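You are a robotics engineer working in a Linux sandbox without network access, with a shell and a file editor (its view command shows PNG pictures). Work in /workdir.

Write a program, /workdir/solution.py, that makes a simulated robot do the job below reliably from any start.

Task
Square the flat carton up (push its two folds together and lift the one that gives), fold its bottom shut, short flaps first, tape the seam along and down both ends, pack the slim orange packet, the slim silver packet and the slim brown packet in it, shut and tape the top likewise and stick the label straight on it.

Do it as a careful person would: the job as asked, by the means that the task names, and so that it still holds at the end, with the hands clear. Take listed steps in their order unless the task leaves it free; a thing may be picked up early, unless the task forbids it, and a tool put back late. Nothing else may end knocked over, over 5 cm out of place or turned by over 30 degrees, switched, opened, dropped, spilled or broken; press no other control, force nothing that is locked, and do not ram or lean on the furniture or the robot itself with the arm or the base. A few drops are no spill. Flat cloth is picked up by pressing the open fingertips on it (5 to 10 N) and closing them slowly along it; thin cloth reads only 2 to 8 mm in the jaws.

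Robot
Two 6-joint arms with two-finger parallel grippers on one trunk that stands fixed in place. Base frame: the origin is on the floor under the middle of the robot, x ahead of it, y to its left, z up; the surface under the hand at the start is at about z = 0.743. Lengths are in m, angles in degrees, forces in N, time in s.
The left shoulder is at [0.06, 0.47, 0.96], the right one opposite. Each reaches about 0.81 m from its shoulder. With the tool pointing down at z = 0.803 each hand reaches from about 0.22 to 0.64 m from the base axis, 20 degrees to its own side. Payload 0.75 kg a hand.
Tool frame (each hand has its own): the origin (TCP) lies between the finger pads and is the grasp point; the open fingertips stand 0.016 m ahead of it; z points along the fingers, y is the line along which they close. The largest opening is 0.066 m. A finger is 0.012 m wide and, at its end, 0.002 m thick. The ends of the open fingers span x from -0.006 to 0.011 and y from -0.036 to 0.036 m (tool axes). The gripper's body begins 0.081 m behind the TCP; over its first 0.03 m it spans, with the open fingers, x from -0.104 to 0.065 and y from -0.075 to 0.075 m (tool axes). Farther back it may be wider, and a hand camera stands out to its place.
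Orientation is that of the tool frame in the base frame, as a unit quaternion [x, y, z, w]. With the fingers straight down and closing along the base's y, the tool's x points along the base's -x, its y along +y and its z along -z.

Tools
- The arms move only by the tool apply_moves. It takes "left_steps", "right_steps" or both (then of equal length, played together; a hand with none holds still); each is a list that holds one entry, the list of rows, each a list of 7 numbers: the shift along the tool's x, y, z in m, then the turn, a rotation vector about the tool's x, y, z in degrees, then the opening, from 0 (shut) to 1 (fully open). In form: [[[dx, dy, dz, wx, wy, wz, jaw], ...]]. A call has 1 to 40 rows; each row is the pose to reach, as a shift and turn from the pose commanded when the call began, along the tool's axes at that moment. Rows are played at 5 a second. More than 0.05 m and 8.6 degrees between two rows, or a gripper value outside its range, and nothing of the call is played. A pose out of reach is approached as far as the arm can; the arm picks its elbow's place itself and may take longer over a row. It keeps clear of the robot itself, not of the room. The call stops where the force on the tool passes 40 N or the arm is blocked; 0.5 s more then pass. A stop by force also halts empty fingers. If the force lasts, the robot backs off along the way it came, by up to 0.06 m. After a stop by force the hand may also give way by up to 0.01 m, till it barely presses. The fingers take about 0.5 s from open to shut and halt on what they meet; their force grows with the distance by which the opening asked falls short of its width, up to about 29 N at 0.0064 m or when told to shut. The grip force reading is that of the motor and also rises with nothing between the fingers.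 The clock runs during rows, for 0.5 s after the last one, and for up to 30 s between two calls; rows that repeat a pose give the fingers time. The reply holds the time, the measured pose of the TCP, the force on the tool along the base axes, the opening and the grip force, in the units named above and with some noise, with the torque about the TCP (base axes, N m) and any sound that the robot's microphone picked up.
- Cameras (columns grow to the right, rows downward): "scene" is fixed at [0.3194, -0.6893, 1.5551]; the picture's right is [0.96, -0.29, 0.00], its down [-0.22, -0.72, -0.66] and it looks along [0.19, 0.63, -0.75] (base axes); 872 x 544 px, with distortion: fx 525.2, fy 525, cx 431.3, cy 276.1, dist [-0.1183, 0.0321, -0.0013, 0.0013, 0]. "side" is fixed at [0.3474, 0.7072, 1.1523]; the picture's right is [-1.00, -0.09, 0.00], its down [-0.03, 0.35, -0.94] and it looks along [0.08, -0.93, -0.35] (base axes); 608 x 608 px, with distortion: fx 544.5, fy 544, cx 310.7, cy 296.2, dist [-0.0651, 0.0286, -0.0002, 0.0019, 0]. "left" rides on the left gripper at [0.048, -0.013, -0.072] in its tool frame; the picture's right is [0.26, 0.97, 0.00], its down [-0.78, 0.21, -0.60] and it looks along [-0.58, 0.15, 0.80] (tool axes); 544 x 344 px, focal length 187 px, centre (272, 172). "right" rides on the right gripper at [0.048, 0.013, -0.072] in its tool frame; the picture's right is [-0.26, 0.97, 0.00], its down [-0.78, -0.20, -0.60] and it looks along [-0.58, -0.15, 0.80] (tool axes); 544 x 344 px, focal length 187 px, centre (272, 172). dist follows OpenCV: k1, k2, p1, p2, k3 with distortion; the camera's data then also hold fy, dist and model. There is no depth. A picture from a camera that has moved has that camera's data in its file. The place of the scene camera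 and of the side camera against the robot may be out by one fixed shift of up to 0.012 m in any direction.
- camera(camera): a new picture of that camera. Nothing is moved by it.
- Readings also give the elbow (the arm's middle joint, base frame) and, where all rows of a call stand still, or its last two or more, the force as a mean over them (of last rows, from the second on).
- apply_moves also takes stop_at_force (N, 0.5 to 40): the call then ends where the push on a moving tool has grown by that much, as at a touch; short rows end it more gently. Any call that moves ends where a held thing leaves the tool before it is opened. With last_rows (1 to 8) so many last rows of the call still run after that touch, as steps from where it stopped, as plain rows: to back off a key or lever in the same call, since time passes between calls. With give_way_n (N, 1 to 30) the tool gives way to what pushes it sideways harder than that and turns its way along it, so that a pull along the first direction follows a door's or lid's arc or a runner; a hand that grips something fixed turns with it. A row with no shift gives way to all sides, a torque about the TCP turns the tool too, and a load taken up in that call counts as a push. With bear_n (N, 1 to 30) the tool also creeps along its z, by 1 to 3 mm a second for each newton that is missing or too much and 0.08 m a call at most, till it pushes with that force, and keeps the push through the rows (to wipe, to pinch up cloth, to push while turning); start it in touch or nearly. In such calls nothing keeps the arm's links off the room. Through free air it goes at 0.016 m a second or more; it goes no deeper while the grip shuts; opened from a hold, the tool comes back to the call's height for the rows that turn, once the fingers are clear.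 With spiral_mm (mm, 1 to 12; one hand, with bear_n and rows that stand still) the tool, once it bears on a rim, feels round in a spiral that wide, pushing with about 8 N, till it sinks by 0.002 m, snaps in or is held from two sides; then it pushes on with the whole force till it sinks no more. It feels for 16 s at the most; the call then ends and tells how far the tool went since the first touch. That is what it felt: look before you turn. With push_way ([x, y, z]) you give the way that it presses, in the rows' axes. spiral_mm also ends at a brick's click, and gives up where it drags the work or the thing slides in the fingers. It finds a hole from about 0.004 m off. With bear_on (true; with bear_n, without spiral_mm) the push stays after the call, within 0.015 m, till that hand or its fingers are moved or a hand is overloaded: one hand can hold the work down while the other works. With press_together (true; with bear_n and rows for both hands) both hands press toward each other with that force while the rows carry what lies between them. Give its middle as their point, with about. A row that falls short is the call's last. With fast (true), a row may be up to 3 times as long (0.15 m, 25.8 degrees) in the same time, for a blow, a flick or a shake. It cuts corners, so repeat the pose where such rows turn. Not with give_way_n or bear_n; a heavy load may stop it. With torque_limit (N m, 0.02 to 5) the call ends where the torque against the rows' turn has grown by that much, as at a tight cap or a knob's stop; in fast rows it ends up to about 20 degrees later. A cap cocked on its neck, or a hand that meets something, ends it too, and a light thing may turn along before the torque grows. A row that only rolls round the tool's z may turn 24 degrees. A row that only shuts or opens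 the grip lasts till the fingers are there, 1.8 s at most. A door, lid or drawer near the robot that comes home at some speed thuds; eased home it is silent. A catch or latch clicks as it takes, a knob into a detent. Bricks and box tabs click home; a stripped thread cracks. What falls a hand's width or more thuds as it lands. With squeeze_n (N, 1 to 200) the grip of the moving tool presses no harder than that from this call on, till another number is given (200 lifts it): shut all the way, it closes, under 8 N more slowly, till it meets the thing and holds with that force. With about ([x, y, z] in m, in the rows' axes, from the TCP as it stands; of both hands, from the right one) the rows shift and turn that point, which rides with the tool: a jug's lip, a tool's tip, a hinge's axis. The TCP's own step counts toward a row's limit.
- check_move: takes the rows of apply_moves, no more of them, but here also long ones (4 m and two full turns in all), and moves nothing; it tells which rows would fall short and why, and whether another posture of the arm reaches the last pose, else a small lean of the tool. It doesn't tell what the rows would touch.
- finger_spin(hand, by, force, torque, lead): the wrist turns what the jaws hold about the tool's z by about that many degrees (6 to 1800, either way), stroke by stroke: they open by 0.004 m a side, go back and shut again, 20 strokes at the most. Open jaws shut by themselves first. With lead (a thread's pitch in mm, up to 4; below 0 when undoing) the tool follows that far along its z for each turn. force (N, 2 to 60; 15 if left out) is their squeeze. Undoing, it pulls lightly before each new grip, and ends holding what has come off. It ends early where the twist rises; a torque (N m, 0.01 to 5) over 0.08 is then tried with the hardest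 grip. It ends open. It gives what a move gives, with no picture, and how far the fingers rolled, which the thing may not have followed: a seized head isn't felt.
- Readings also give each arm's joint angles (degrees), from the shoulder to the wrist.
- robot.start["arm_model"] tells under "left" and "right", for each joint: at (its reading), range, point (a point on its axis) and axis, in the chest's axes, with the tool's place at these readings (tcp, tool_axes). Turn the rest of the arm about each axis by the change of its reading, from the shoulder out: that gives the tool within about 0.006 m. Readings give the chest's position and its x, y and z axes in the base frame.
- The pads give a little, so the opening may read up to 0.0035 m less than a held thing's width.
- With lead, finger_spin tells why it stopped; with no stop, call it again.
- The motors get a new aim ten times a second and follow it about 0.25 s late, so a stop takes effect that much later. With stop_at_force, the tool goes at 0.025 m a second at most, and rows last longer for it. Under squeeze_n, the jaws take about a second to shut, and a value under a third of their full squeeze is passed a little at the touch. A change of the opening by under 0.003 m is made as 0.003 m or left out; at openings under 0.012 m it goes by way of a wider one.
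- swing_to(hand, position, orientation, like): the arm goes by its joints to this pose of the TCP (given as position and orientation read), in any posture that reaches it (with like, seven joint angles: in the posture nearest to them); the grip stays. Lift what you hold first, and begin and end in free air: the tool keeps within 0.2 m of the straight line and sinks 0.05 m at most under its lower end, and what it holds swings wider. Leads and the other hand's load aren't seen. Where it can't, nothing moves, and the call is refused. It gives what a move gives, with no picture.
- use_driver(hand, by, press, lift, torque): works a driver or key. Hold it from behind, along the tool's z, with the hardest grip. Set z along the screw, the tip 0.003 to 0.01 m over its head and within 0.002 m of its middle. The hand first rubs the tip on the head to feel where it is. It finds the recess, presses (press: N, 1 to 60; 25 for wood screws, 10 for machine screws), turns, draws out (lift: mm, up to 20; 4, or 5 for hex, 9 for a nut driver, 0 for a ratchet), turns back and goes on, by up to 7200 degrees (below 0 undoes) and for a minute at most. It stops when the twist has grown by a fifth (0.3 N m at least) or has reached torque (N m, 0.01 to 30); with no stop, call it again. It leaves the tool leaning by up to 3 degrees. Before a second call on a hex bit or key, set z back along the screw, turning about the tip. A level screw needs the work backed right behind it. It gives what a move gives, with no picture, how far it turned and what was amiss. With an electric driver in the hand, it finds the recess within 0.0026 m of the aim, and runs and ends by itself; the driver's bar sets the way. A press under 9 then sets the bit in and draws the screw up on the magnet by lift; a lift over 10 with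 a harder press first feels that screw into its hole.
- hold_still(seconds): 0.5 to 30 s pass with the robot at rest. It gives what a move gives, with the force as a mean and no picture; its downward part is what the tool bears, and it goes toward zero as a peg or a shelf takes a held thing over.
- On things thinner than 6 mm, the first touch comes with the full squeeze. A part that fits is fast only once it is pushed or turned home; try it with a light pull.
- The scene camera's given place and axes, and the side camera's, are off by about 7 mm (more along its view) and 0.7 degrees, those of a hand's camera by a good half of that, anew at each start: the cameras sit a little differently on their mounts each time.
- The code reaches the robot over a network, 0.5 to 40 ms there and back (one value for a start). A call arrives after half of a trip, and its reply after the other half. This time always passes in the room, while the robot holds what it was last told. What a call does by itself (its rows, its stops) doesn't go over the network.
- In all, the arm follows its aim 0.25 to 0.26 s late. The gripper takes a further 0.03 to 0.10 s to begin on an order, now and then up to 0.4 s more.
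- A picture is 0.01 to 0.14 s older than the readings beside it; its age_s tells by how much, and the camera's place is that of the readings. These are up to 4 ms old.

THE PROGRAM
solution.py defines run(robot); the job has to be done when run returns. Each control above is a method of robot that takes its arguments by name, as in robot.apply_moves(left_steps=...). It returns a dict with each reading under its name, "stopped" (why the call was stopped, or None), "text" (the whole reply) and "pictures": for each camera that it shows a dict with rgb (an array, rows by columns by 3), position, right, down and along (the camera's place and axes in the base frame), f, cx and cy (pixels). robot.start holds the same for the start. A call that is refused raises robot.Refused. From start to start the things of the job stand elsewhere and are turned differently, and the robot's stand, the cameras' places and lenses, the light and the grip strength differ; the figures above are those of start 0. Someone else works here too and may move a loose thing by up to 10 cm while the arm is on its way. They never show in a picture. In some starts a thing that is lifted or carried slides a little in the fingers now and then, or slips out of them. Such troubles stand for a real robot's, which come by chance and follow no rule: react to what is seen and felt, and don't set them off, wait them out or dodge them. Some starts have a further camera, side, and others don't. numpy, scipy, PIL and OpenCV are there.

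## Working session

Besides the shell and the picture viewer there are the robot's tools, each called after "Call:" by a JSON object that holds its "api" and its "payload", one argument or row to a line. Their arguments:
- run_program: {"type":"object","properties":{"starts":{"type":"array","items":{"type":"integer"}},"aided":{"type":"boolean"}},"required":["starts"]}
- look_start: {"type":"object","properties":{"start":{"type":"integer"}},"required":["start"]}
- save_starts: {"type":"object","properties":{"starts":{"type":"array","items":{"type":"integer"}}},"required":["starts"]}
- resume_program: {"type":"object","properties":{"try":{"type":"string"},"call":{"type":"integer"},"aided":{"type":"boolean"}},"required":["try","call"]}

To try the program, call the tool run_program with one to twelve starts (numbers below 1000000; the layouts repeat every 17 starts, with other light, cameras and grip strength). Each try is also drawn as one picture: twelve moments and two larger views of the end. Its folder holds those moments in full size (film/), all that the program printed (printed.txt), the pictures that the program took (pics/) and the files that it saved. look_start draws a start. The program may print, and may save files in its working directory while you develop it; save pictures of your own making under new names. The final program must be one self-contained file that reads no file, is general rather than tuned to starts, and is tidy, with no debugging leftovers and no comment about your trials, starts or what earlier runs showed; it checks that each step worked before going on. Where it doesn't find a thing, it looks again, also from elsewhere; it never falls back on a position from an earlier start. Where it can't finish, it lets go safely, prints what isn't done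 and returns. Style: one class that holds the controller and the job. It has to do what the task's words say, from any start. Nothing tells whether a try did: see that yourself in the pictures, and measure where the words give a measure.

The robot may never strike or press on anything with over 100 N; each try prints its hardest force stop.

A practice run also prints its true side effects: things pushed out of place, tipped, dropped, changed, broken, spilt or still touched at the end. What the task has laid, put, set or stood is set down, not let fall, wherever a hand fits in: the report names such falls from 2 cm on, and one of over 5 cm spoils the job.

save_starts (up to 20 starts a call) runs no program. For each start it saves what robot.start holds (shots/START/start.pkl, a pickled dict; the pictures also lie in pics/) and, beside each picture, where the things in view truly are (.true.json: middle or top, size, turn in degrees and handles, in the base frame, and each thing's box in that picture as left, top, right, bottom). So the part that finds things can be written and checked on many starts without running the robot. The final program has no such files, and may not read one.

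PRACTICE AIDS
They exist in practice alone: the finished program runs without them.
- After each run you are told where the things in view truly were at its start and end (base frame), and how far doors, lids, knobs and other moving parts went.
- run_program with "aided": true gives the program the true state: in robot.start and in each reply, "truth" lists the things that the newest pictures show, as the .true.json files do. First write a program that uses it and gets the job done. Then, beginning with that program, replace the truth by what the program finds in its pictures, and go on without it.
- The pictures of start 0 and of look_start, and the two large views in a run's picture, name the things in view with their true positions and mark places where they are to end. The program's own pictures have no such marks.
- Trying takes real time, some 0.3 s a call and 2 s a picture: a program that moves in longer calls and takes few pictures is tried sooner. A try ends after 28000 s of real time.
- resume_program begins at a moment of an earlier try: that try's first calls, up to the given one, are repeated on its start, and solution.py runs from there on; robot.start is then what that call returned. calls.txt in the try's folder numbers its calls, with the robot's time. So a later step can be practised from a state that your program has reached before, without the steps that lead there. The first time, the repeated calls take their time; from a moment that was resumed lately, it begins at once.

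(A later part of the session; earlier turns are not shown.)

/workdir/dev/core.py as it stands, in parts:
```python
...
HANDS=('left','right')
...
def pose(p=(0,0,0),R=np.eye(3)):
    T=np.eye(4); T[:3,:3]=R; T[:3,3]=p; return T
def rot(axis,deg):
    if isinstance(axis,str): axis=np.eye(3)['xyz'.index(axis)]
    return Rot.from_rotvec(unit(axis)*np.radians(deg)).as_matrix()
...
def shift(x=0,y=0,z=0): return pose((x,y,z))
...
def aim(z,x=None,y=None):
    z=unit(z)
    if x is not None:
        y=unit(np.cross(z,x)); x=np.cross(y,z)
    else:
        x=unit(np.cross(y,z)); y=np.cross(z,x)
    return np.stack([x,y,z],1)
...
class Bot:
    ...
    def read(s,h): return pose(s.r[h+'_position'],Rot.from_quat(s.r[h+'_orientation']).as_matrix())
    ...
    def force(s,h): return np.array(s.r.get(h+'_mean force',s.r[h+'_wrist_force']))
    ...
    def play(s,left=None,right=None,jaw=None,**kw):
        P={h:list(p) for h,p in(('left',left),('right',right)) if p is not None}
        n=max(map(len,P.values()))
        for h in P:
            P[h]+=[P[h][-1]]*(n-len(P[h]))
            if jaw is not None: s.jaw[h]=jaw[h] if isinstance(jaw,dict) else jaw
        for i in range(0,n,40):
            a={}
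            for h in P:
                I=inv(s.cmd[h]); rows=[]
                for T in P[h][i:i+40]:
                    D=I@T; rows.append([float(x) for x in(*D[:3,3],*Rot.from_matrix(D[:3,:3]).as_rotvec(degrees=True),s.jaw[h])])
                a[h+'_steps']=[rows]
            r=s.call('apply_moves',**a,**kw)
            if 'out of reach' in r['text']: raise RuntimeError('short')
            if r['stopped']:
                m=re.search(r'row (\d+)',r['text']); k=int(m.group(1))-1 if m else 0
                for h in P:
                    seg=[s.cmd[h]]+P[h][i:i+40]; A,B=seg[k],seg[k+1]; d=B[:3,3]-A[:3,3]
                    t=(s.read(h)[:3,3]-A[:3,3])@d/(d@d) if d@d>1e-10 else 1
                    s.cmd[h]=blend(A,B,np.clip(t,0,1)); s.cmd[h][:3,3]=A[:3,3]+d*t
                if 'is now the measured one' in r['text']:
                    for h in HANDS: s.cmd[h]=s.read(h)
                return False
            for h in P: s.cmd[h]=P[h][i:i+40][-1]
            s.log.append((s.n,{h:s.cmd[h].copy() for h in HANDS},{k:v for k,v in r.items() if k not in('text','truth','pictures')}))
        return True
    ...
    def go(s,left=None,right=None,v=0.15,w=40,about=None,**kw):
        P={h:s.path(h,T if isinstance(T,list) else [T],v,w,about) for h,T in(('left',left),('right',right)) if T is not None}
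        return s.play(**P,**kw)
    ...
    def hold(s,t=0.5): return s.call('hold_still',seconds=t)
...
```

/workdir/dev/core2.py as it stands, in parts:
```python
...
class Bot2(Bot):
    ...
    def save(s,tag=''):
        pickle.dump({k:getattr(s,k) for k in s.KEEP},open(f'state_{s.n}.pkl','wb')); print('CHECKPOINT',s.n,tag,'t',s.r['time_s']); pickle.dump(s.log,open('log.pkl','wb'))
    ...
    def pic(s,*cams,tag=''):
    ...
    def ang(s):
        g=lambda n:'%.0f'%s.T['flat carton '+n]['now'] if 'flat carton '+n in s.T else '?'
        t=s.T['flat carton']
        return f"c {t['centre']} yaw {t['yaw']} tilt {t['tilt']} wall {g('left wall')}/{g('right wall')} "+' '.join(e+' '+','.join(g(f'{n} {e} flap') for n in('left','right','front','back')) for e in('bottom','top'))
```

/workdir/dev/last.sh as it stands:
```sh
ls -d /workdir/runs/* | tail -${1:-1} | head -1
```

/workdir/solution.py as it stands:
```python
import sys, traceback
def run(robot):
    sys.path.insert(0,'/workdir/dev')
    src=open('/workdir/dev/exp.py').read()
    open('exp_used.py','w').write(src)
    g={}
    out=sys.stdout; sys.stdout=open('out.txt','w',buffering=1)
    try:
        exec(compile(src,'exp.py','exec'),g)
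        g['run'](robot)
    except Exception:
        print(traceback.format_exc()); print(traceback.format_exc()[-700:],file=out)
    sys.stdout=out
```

View /workdir/v/m.png

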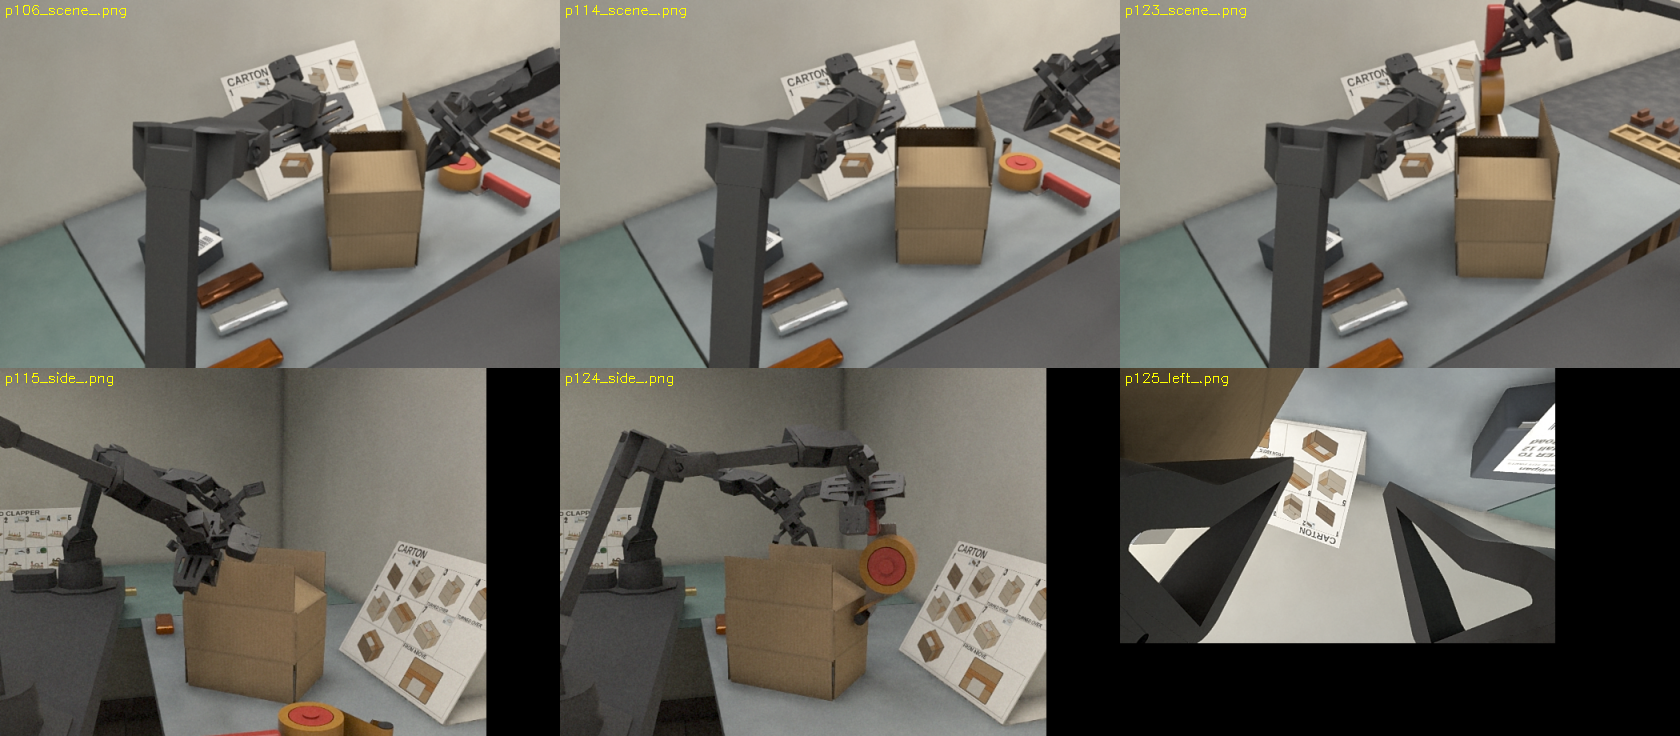

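```bash
cd /workdir
python3 - <<'E'
s=open('dev/core.py').read()
s=s.replace("            if r['stopped']:\n","            if r['stopped'] and 'stop_at_force' not in kw: s.pic('scene'); raise RuntimeError('stopped')\n            if r['stopped']:\n")
open('dev/core.py','w').write(s)
s=open('solution.py').read().replace("[-700:]","[-80:]").replace("print(traceback.format_exc());","print(traceback.format_exc(-2)[-400:]);")
open('solution.py','w').write(s)
E
cat > dev/exp.py <<'E'
from core2 import *
S=lambda a:np.sin(np.radians(a)); K=lambda a:np.cos(np.radians(a))
def run(robot):
    b=Bot2(robot,state=('019_start10',90)); T=b.T
    B=pose([0.427,-0.08,0.932],rot('z',-90))
    def short(a,lean,r=0.04,off=0.003):
        return {h:B@pose([sg*(0.122-r*S(a)+off*K(a)),0.018,-0.004+r*K(a)+off*S(a)],rot('x',13)@aim([-sg*S(lean),0,-K(lean)],x=[0,-1,0]))@shift(-0.003,0,-0.016) for h,sg in(('left',-1),('right',1))}
    def fold(a0,a1,f=4):
        P=[short(a,np.interp(a,[0,60,150],[55,35,5])) for a in np.linspace(a0,a1,3)]
        b.push={h:B[:3,:3]@np.array([-sg*K(a1),0,-S(a1)])*f for h,sg in(('left',-1),('right',1))}
        b.go(**{h:[p[h] for p in P] for h in HANDS},v=0.08); print(a1,b.force('left'),b.force('right'),b.ang())
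    fold(55,90,2)
    for a in(90,110,130,150): fold(a,min(a+20,160))
    b.pic('scene')
    fold(160,50,0); b.hold(2); print(b.ang()); b.save()
    fold(50,110); fold(110,150); b.hold(25); print(b.ang()); fold(150,50,0); b.hold(10); print(b.ang()); b.pic('scene'); b.save()
E
python3 dev/dry.py
```

```text
dry ok 50
```

Call:
{"api": "resume_program", "payload": {
  "try": "runs/019_start10",
  "call": 90,
  "aided": true
}}

```text
start 10: the program ran to its end; ended at 192 s after 14 calls; force stops 0; side effects: none; picture: runs/021_start10/film.png
truly, at the start (base frame, m): flat carton middle [0.413, 0.0, 0.746], turned -82.0 degrees; slim orange packet middle [0.299, 0.311, 0.756], turned 91.0 degrees; flat carton inside top [0.369, -0.006, 0.833], turned -82.0 degrees; slim silver packet middle [0.405, 0.243, 0.756], turned -92.0 degrees; slim brown packet middle [0.491, 0.248, 0.756], turned -85.0 degrees; label middle [0.588, 0.278, 0.82], turned -69.0 degrees; flat carton left bottom flap middle [0.319, 0.022, 0.753], turned to 0.0 degrees (shut 90.0, open 0.0); flat carton front bottom flap middle [0.32, -0.013, 0.746], turned to 0.0 degrees (shut 90.0, open 0.0); flat carton left wall middle [0.408, 0.035, 0.753], turned to 2.0 degrees (shut 90.0, open 0.0); flat carton back bottom flap middle [0.344, -0.181, 0.756], turned to 0.0 degrees (shut 90.0, open 0.0); flat carton back wall middle [0.437, -0.168, 0.756], turned to 178.0 degrees (shut 90.0, open 0.0); flat carton left top flap middle [0.497, 0.047, 0.753], turned to 0.0 degrees (shut 90.0, open 0.0); flat carton front top flap middle [0.506, 0.013, 0.746], turned to 0.0 degrees (shut 90.0, open 0.0); flat carton right bottom flap middle [0.352, -0.215, 0.749], turned to -0.0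 degrees (shut 90.0, open 0.0); flat carton right wall middle [0.441, -0.203, 0.749], turned to 2.0 degrees (shut 90.0, open 0.0); flat carton back top flap middle [0.529, -0.155, 0.756], turned to 0.0 degrees (shut 90.0, open 0.0)
truly, at the end (base frame, m): flat carton middle [0.339, -0.079, 0.881], turned -89.0 degrees; slim orange packet middle [0.299, 0.311, 0.756], turned 91.0 degrees; flat carton inside top [0.426, -0.078, 0.926], turned -89.0 degrees; slim silver packet middle [0.405, 0.243, 0.756], turned -92.0 degrees; slim brown packet middle [0.491, 0.248, 0.756], turned -85.0 degrees; label middle [0.588, 0.278, 0.82], turned -69.0 degrees; flat carton right bottom flap middle [0.428, -0.159, 0.926], turned to 91.8 degrees (shut 90.0, open 0.0); flat carton left bottom flap middle [0.423, -0.002, 0.927], turned to 91.3 degrees (shut 90.0, open 0.0); flat carton left wall middle [0.424, 0.041, 0.881], turned to 88.2 degrees (shut 90.0, open 0.0); flat carton right wall middle [0.428, -0.202, 0.881], turned to 88.2 degrees (shut 90.0, open 0.0); flat carton back bottom flap middle [0.512, -0.081, 0.975], turned to 1.3 degrees (shut 90.0, open 0.0); flat carton front bottom flap middle [0.34, -0.079, 0.975], turned to 0.8 degrees (shut 90.0, open 0.0); flat carton back wall middle [0.513, -0.081, 0.881], turned to 91.8 degrees (shut 90.0, open 0.0); flat carton left top flap middle [0.424, 0.041, 0.791], turned to 0.0 degrees (shut 90.0, open 0.0); flat carton right top flap middle [0.428, -0.202, 0.791], turned to 0.0 degrees (shut 90.0, open 0.0); flat carton back top flap middle [0.512, -0.081, 0.787], turned to 0.7 degrees (shut 90.0, open 0.0)
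truly, parts that move: flat carton left bottom flap turns from 90 (shut) to 0 (open) degrees: 0 at the start, 0 to 149.5 on the way, 91.3 at the end; flat carton front bottom flap turns from 90 (shut) to 0 (open) degrees: 0 at the start, 0 to 0.9 on the way, 0.8 at the end; flat carton left wall turns from 90 (shut) to 0 (open) degrees: 2 at the start, 2 to 90.2 on the way, 88.2 at the end; flat carton back bottom flap turns from 90 (shut) to 0 (open) degrees: 0 at the start, 0 to 1.6 on the way, 1.3 at the end; flat carton back wall turns from 90 (shut) to 0 (open) degrees: 178 at the start, 89.8 to 178 on the way, 91.8 at the end; flat carton left top flap turns from 90 (shut) to 0 (open) degrees: 0 at the start, 0 to 0 on the way, 0 at the end; flat carton front top flap turns from 90 (shut) to 0 (open) degrees: 0 at the start, 0 to 4.4 on the way, 1.4 at the end; flat carton right bottom flap turns from 90 (shut) to 0 (open) degrees: -0 at the start, -0 to 150.3 on the way, 91.8 at the end
```

```bash
cd /workdir && R=$(dev/last.sh); cat $R/out.txt | cut -c1-230
```

```text
90 [-3.3  5.   2.8] [-4.  -2.3  3.2] c [0.34, -0.08, 0.881] yaw -90.0 tilt 90 wall 90/90 bottom 92,94,1,1 top 0,0,2,0
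110 [-1.9  2.8  3.3] [-2.4 -0.8  3.1] c [0.341, -0.08, 0.881] yaw -90.0 tilt 90 wall 90/90 bottom 115,116,1,1 top 0,0,1,1
130 [-3.   2.   3.3] [-3.   0.1  3.5] c [0.341, -0.08, 0.881] yaw -90.0 tilt 90 wall 90/90 bottom 132,135,1,1 top 0,0,1,1
150 [-3.   0.9  2.7] [-2.1  0.9  3.5] c [0.341, -0.08, 0.881] yaw -90.0 tilt 90 wall 90/90 bottom 149,150,1,1 top 0,0,1,1
160 [  5.6 -13.    3.4] [ 2.7 10.2  2.1] c [0.339, -0.08, 0.881] yaw -89.0 tilt 90 wall 89/89 bottom 148,150,1,1 top 0,0,2,-0
50 [ 2.9 -4.  -0.6] [2.8 1.9 0.2] c [0.339, -0.08, 0.881] yaw -89.0 tilt 90 wall 89/89 bottom 82,82,1,1 top 0,0,2,0
c [0.339, -0.08, 0.881] yaw -89.0 tilt 90 wall 89/89 bottom 82,82,1,1 top 0,0,2,0
CHECKPOINT 98  t 151.1
110 [-2.7  3.4  1.8] [-2.1 -0.5  2.7] c [0.339, -0.08, 0.881] yaw -89.0 tilt 90 wall 88/88 bottom 120,118,1,1 top 0,0,1,1
150 [-2.2  0.5  2.7] [-2.7  1.7  4. ] c [0.339, -0.08, 0.881] yaw -89.0 tilt 90 wall 88/88 bottom 150,150,1,1 top 0,0,1,1
c [0.339, -0.079, 0.881] yaw -89.0 tilt 90 wall 88/88 bottom 150,150,1,1 top 0,0,1,1
50 [ 3.3 -3.7  0.3] [ 3.1  2.6 -0.3] c [0.339, -0.079, 0.881] yaw -89.0 tilt 90 wall 88/88 bottom 91,92,1,1 top 0,0,1,1
c [0.339, -0.079, 0.881] yaw -89.0 tilt 90 wall 88/88 bottom 91,92,1,1 top 0,0,1,1
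CHECKPOINT 104  t 191.7
```

```bash
cd /workdir; ls; ls dev runs; cat solution.py
```

```text
dev
pics
runs
shots
solution.py
start0
v
dev:
__pycache__
cal.pkl
camfits.pkl
core.py
core2.py
crop.py
dry.py
exp.py
fit_cam.py
fit_cam2.py
fit_cam3.py
fit_cam4.py
fit_k.py
fit_servo.py
last.sh
mc.py
montage.py
t1.py
t2.py
tools.py

runs:
002_start0
003_start10
004_start10
005_start10
006_start10
006_start15
006_start7
007_start10
008_start10
009_start10
010_start10
011_start10
012_start10
013_start10
014_start10
015_start10
016_start10
017_start10
018_start10
019_start10
020_start10
021_start10
import sys, traceback
def run(robot):
    sys.path.insert(0,'/workdir/dev')
    src=open('/workdir/dev/exp.py').read()
    open('exp_used.py','w').write(src)
    g={}
    out=sys.stdout; sys.stdout=open('out.txt','w',buffering=1)
    try:
        exec(compile(src,'exp.py','exec'),g)
        g['run'](robot)
    except Exception:
        print(traceback.format_exc(-2)[-400:]); print(traceback.format_exc()[-80:],file=out)
    sys.stdout=out
```

```bash
cd /workdir/dev; cat core.py; cat core2.py
```

```text
import numpy as np, pickle, os, re, time, cv2
from scipy.spatial.transform import Rotation as Rot
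np.set_printoptions(precision=4,suppress=True,linewidth=200)
HANDS=('left','right')
def unit(v): v=np.asarray(v,float); return v/np.linalg.norm(v)
def pose(p=(0,0,0),R=np.eye(3)):
    T=np.eye(4); T[:3,:3]=R; T[:3,3]=p; return T
def rot(axis,deg):
    if isinstance(axis,str): axis=np.eye(3)['xyz'.index(axis)]
    return Rot.from_rotvec(unit(axis)*np.radians(deg)).as_matrix()
def turn(axis,deg): return pose(R=rot(axis,deg))
def shift(x=0,y=0,z=0): return pose((x,y,z))
def inv(T): return pose(-T[:3,:3].T@T[:3,3],T[:3,:3].T)
def at(T,p): return np.asarray(p,float)@T[:3,:3].T+T[:3,3]
def aim(z,x=None,y=None):
    z=unit(z)
    if x is not None:
        y=unit(np.cross(z,x)); x=np.cross(y,z)
    else:
        x=unit(np.cross(y,z)); y=np.cross(z,x)
    return np.stack([x,y,z],1)
def gap(A,B):
    return np.linalg.norm(A[:3,3]-B[:3,3]),np.degrees(Rot.from_matrix(A[:3,:3].T@B[:3,:3]).magnitude())
def blend(A,B,s):
    rv=Rot.from_matrix(A[:3,:3].T@B[:3,:3]).as_rotvec()
    return pose(A[:3,3]*(1-s)+B[:3,3]*s,A[:3,:3]@Rot.from_rotvec(rv*s).as_matrix())
UP,FORE,HAND,CROOK=0.3059,0.300,0.1998,11.23
LO=np.array([-175,-104,2,-175,-105,-175.]);HI=np.array([175,70,178,175,126,175.])
def sgn(h): return np.array([-1,1,1,-1,1,-1.]) if h=='left' else np.ones(6)
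def shoulder(h): return np.array([0.06,0.47 if h=='left' else -0.47,0.96])
def chain(h,q):
    q=np.asarray(q)*sgn(h)
    R=rot('z',q[0]); e=shoulder(h)+R@rot('y',q[1]+CROOK)[:,2]*UP
    R=R@rot('y',q[1]+q[2]); w=e+R[:,2]*FORE
    R=R@rot('z',q[3])@rot('y',q[4])@rot('z',q[5])
    return e,w,pose(w+R[:,2]*HAND,R)
def fk(h,q): return chain(h,q)[2]
def ik_all(h,T):
    w=T[:3,3]-T[:3,2]*HAND-shoulder(h); d=np.linalg.norm(w)
    if d>UP+FORE-0.003: return []
    q1=np.degrees(np.arctan2(w[1],w[0]))
    bend=180-np.degrees(np.arccos((UP**2+FORE**2-d*d)/(2*UP*FORE)))
    q2=np.degrees(np.arctan2(np.hypot(w[0],w[1]),w[2])-np.arccos((UP**2+d*d-FORE**2)/(2*UP*d)))-CROOK
    q3=bend+CROOK
    M=(rot('z',q1)@rot('y',q2+q3)).T@T[:3,:3]
    b=np.degrees(np.arccos(np.clip(M[2,2],-1,1))); a=np.degrees(np.arctan2(M[1,2],M[0,2])); c=np.degrees(np.arctan2(M[2,1],-M[2,0]))
    out=[]
    for s in((a,b,c),(a+180,-b,c+180)):
        q=((np.array([q1,q2,q3,*s])+180)%360-180)*sgn(h)
        if np.all(q>LO) and np.all(q<HI): out.append(q)
    return out
def ik(h,T,near):
    c=ik_all(h,T)
    return min(c,key=lambda q:np.abs(q-near).sum()) if c else None
class Bot:
    def __init__(s,robot,state=None):
        s.robot=robot; s.r=robot.start; s.n=0; s.log=[]
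        s.cmd={h:s.read(h) for h in HANDS}; s.jaw={h:1.0 for h in HANDS}; s.T={}; s.m={}
        if state:
            d=pickle.load(open(state,'rb')); s.__dict__.update(d)
        s.note(s.r)
    def note(s,r):
        for t in r.get('truth') or []: s.T[t['name']]=t
    def save(s,tag=''):
        pickle.dump({k:getattr(s,k) for k in('cmd','jaw','n','T','m')},open(f'state_{s.n}.pkl','wb')); print('CHECKPOINT',s.n,tag,'t',s.r['time_s'])
        pickle.dump(s.log,open('log.pkl','wb'))
    def call(s,name,**kw):
        s.n+=1
        r=getattr(s.robot,name)(**kw); s.note(r)
        if 'left_position' in r: s.r=r
        for l in r['text'].split('\n'):
            if not re.match(r'(left_|right_|chest|time_s|taken|stops so far|(left|right) joints allow)',l): print('   >>',s.n,l)
        return r
    def read(s,h): return pose(s.r[h+'_position'],Rot.from_quat(s.r[h+'_orientation']).as_matrix())
    def q(s,h): return np.delete(np.array(s.r[h+'_joint angles']),2)
    def force(s,h): return np.array(s.r.get(h+'_mean force',s.r[h+'_wrist_force']))
    def rep(s,tag='',hands=HANDS):
        for h in ([hands] if isinstance(hands,str) else hands):
            M=s.read(h); e=np.degrees(Rot.from_matrix(M[:3,:3]@s.cmd[h][:3,:3].T).as_rotvec())
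            print(f'{s.n} {tag} {h[0]} p{M[:3,3].round(3)} err{((M[:3,3]-s.cmd[h][:3,3])*1000).round(0)} {e.round(1)} F{s.force(h).round(1)} w{s.r[h+"_gripper_width"]} g{s.r[h+"_gripper_force"]} q{s.q(h).round(0)}')
    def play(s,left=None,right=None,jaw=None,**kw):
        P={h:list(p) for h,p in(('left',left),('right',right)) if p is not None}
        n=max(map(len,P.values()))
        for h in P:
            P[h]+=[P[h][-1]]*(n-len(P[h]))
            if jaw is not None: s.jaw[h]=jaw[h] if isinstance(jaw,dict) else jaw
        for i in range(0,n,40):
            a={}
            for h in P:
                I=inv(s.cmd[h]); rows=[]
                for T in P[h][i:i+40]:
                    D=I@T; rows.append([float(x) for x in(*D[:3,3],*Rot.from_matrix(D[:3,:3]).as_rotvec(degrees=True),s.jaw[h])])
                a[h+'_steps']=[rows]
            r=s.call('apply_moves',**a,**kw)
            if 'out of reach' in r['text']: raise RuntimeError('short')
            if r['stopped'] and 'stop_at_force' not in kw: s.pic('scene'); raise RuntimeError('stopped')
            if r['stopped']:
                m=re.search(r'row (\d+)',r['text']); k=int(m.group(1))-1 if m else 0
                for h in P:
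                    seg=[s.cmd[h]]+P[h][i:i+40]; A,B=seg[k],seg[k+1]; d=B[:3,3]-A[:3,3]
                    t=(s.read(h)[:3,3]-A[:3,3])@d/(d@d) if d@d>1e-10 else 1
                    s.cmd[h]=blend(A,B,np.clip(t,0,1)); s.cmd[h][:3,3]=A[:3,3]+d*t
                if 'is now the measured one' in r['text']:
                    for h in HANDS: s.cmd[h]=s.read(h)
                return False
            for h in P: s.cmd[h]=P[h][i:i+40][-1]
            s.log.append((s.n,{h:s.cmd[h].copy() for h in HANDS},{k:v for k,v in r.items() if k not in('text','truth','pictures')}))
        return True
    def path(s,h,Ts,v=0.15,w=40,about=None):
        out=[]; A=s.cmd[h]; O=np.eye(4) if about is None else pose(about)
        for B in Ts:
            d,a=gap(A@O,B@O); d+=np.radians(a)*np.linalg.norm(O[:3,3])*0.7
            n=int(max(d/(v*0.2),a/(w*0.2)))+1
            out+=[blend(A@O,B@O,(k+1)/n)@inv(O) for k in range(n)]; A=B
        return out
    def go(s,left=None,right=None,v=0.15,w=40,about=None,**kw):
        P={h:s.path(h,T if isinstance(T,list) else [T],v,w,about) for h,T in(('left',left),('right',right)) if T is not None}
        return s.play(**P,**kw)
    def settle(s,n=1,**want):
        for _ in range(n):
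            P={}
            for h,T in want.items():
                M=s.read(h); C=s.cmd[h]
                P[h]=pose(C[:3,3]+0.8*(T[:3,3]-M[:3,3]),Rot.from_rotvec(0.8*Rot.from_matrix(T[:3,:3]@M[:3,:3].T).as_rotvec()).as_matrix()@C[:3,:3])
            s.go(**P)
    def swing(s,h,T,near=None):
        q=ik(h,T,s.q(h) if near is None else np.array(near))
        if q is None: raise RuntimeError('no ik')
        r=s.call('swing_to',hand=h,position=T[:3,3].tolist(),orientation=Rot.from_matrix(T[:3,:3]).as_quat().tolist(),like=np.insert(q,2,0).tolist())
        s.cmd[h]=T
    def grip(s,h,j,rows=1,**kw): return s.play(**{h:[s.cmd[h]]*rows},jaw=j,**kw)
    def hold(s,t=0.5): return s.call('hold_still',seconds=t)
    def pic(s,*cams,tag=''):
        for c in cams:
            p=s.call('camera',camera=c)['pictures'][c]
            import json
            f=f'p{s.n:03d}_{c}_{tag}'
            cv2.imwrite(f+'.png',p['rgb'][:,:,::-1])
            d={k:(v.tolist() if hasattr(v,'tolist') else v) for k,v in p.items() if k!='rgb'}
            d['tcp']={h:s.read(h).tolist() for h in HANDS}; d['q']={h:s.q(h).tolist() for h in HANDS}; d['width']={h:s.r[h+'_gripper_width'] for h in HANDS}; d['truth']=s.T
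            json.dump(d,open(f+'.json','w'))
        return p
    def carton(s):
        t=s.T['flat carton']
        print('   carton',t['centre'],t['yaw'],t['tilt'],' '.join(''.join(w[0] for w in k.split()[2:4])+'=%g'%v['now'] for k,v in sorted(s.T.items()) if 'now' in v and 'carton' in k and abs(v['now'])>0.05))
from core import *
from fit_servo import grav,frames
Z=np.array([0,0,1.])
FRIC=np.array([.2,.68,.47,.24,.18,.35])
SAG=np.array([[0,0,0,0],[3.3,1.7,1.0,0.2],[0,1.7,0.7,0],[0,0,2.5,1.3],[0,0,1.6,0.6],[0,0,0,-0.8]])
SOFT=np.array([.68,.28,.38,.72,.15,4.5])
def sag(h,q): return (grav(h,q)*SAG).sum(1)
def mount(x): return pose(x[6:9]*0.001,Rot.from_rotvec(x[9:12],degrees=True).as_matrix())
class Bot2(Bot):
    KEEP=('push','f','cmd','jaw','n','T','m','cal','goal','qg','dirn','bias')
    def __init__(s,robot,start=None,state=None):
        s.push={h:np.zeros(3) for h in HANDS}; s.f={h:np.zeros(3) for h in HANDS}
        if start is not None:
            C=pickle.load(open('/workdir/dev/cal.pkl','rb')); s.cal={h:C[start,h] for h in HANDS}
        Bot.__init__(s,robot,state and '/workdir/runs/%s/state_%d.pkl'%state)
        if not state:
            s.qg={h:s.q(h)+s.cal[h][:6] for h in HANDS}; s.goal={h:s.true(h) for h in HANDS}
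            s.dirn={h:np.zeros(6) for h in HANDS}; s.bias={h:np.zeros(6) for h in HANDS}
    def save(s,tag=''):
        pickle.dump({k:getattr(s,k) for k in s.KEEP},open(f'state_{s.n}.pkl','wb')); print('CHECKPOINT',s.n,tag,'t',s.r['time_s']); pickle.dump(s.log,open('log.pkl','wb'))
    def tfk(s,h,q): return pose(s.cal[h][12:]*0.001)@fk(h,q)
    def tik(s,h,T,near=None): return ik(h,pose(-s.cal[h][12:]*0.001)@T,s.qg[h] if near is None else np.array(near))
    def true(s,h): return s.tfk(h,s.q(h)+s.cal[h][:6])
    def rep(s,tag='',hands=HANDS):
        for h in ([hands] if isinstance(hands,str) else hands):
            M=s.true(h); e=np.degrees(Rot.from_matrix(M[:3,:3]@s.goal[h][:3,:3].T).as_rotvec())
            f=lambda a,k=0:','.join('%.*f'%(k,x) for x in a)
            print(f'{s.n} {tag} {h[0]} p {f(M[:3,3],3)} e {f((M[:3,3]-s.goal[h][:3,3])*1000)} r {f(e,1)} F {f(s.force(h))} w {s.r[h+"_gripper_width"]*1000:.1f} q {f(s.q(h))}')
    def order(s,h,q):
        s.dirn[h]=np.clip(s.dirn[h]+(q-s.qg[h])/0.15,-1,1); s.qg[h]=q
        d=s.push[h]-s.f[h]; s.f[h]=s.f[h]+d*min(1,2.5/(np.linalg.norm(d)+1e-9))
        return fk(h,q-s.cal[h][:6]-sag(h,q)+FRIC*s.dirn[h]+s.bias[h]+s.give(h,q))
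    def give(s,h,q):
        P,ax,_=frames(h,q); return SOFT*(np.cross(ax,fk(h,q)[:3,3]-P)@s.f[h])
    def play(s,left=None,right=None,**kw):
        P={}
        for h,Ts in(('left',left),('right',right)):
            if Ts is None: continue
            P[h]=[]
            for T in Ts:
                q=s.tik(h,T)
                if q is None or np.abs(q-s.qg[h]).max()>40: raise RuntimeError(f'no ik {h} {T[:3,3]} {s.qg[h]} {q}')
                P[h].append(s.order(h,q))
            s.goal[h]=Ts[-1]
        ok=Bot.play(s,**P,**kw)
        if not ok:
            for h in HANDS:
                q=ik(h,s.cmd[h],s.q(h)); s.qg[h]=q+s.cal[h][:6]+sag(h,q)-FRIC*s.dirn[h]-s.bias[h]-s.give(h,q); s.goal[h]=s.tfk(h,s.qg[h])
        return ok
    def path(s,h,Ts,v=0.15,w=35,about=None):
        keep=s.cmd[h]; s.cmd[h]=s.goal[h]; out=Bot.path(s,h,Ts,v,min(w,35),about); s.cmd[h]=keep; return out
    def settle(s,*hands,n=1):
        for _ in range(n):
            for h in hands:
                e=s.qg[h]-s.q(h)-s.cal[h][:6]; d=np.where(np.abs(e)>0.15,np.sign(e),s.dirn[h])
                s.bias[h]=s.bias[h]+np.where(np.abs(e)>0.1,e*0.9,0); s.dirn[h]=d
            s.play(**{h:[s.goal[h]] for h in hands})
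    def swing(s,h,T,near=None):
        q=s.tik(h,T,near)
        if q is None: raise RuntimeError(f'no ik {h} {T[:3,3]}')
        C=s.order(h,q); s.goal[h]=T
        Bot.swing(s,h,C,q)
    def grip(s,h,j,rows=1,**kw): return s.play(**{h:[s.goal[h]]*rows},jaw=j,**kw)
    def pic(s,*cams,tag=''):
        import json
        for c in cams:
            p=Bot.pic(s,c,tag=tag); f=f'p{s.n:03d}_{c}_{tag}.json'; d=json.load(open(f)); d['raw']={k:d[k] for k in('position','right','down','along')}
            d['true']={h:s.true(h).tolist() for h in HANDS}
            if c in HANDS:
                C=pose(p['position'],Rot.from_matrix(np.stack([p['right'],p['down'],p['along']],1)).as_matrix())
                C=s.true(c)@inv(fk(c,s.q(c)))@C@mount(s.cal[c])
                d['position']=C[:3,3].tolist(); d['right'],d['down'],d['along']=C[:3,:3].T.tolist()
            json.dump(d,open(f,'w'))
    def wline(s,h,q1,n):
        q0=s.qg[h]; p0,p1=fk(h,q0)[:3,3],fk(h,q1)[:3,3]; out=[]
        for t in np.linspace(0,1,n+1):
            q=q0+(q1-q0)*t
            for _ in range(4):
                P,ax,_R=frames(h,q); p=fk(h,q)[:3,3]; J=np.cross(ax[:3],p-P[:3]).T
                q[:3]+=np.degrees(np.linalg.solve(J.T@J+1e-4*np.eye(3),J.T@(p0+(p1-p0)*t-p)))
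            out.append(q)
        return out
    def jgo(s,left=None,right=None,near=None,w=35,v=0.2,**kw):
        """straight TCP line, wrist joints interpolated"""
        P={}; Q={h:s.tik(h,T,near[h] if isinstance(near,dict) else near) for h,T in(('left',left),('right',right)) if T is not None}
        n=1
        for h,q in Q.items():
            if q is None: raise RuntimeError('no ik '+h)
            Ts=[fk(h,x) for x in s.wline(h,q,10)]; g=np.array([gap(A,B) for A,B in zip(Ts,Ts[1:])]).max(0)*10
            n=max(n,int(max(g[0]/(v*.2),g[1]/(w*.2),np.abs(q-s.qg[h]).max()/10))+1)
        for h,q in Q.items():
            P[h]=[s.order(h,x) for x in s.wline(h,q,n)[1:]]; s.goal[h]=s.tfk(h,q)
        return Bot.play(s,**P,**kw)
    def ang(s):
        g=lambda n:'%.0f'%s.T['flat carton '+n]['now'] if 'flat carton '+n in s.T else '?'
        t=s.T['flat carton']
        return f"c {t['centre']} yaw {t['yaw']} tilt {t['tilt']} wall {g('left wall')}/{g('right wall')} "+' '.join(e+' '+','.join(g(f'{n} {e} flap') for n in('left','right','front','back')) for e in('bottom','top'))
```

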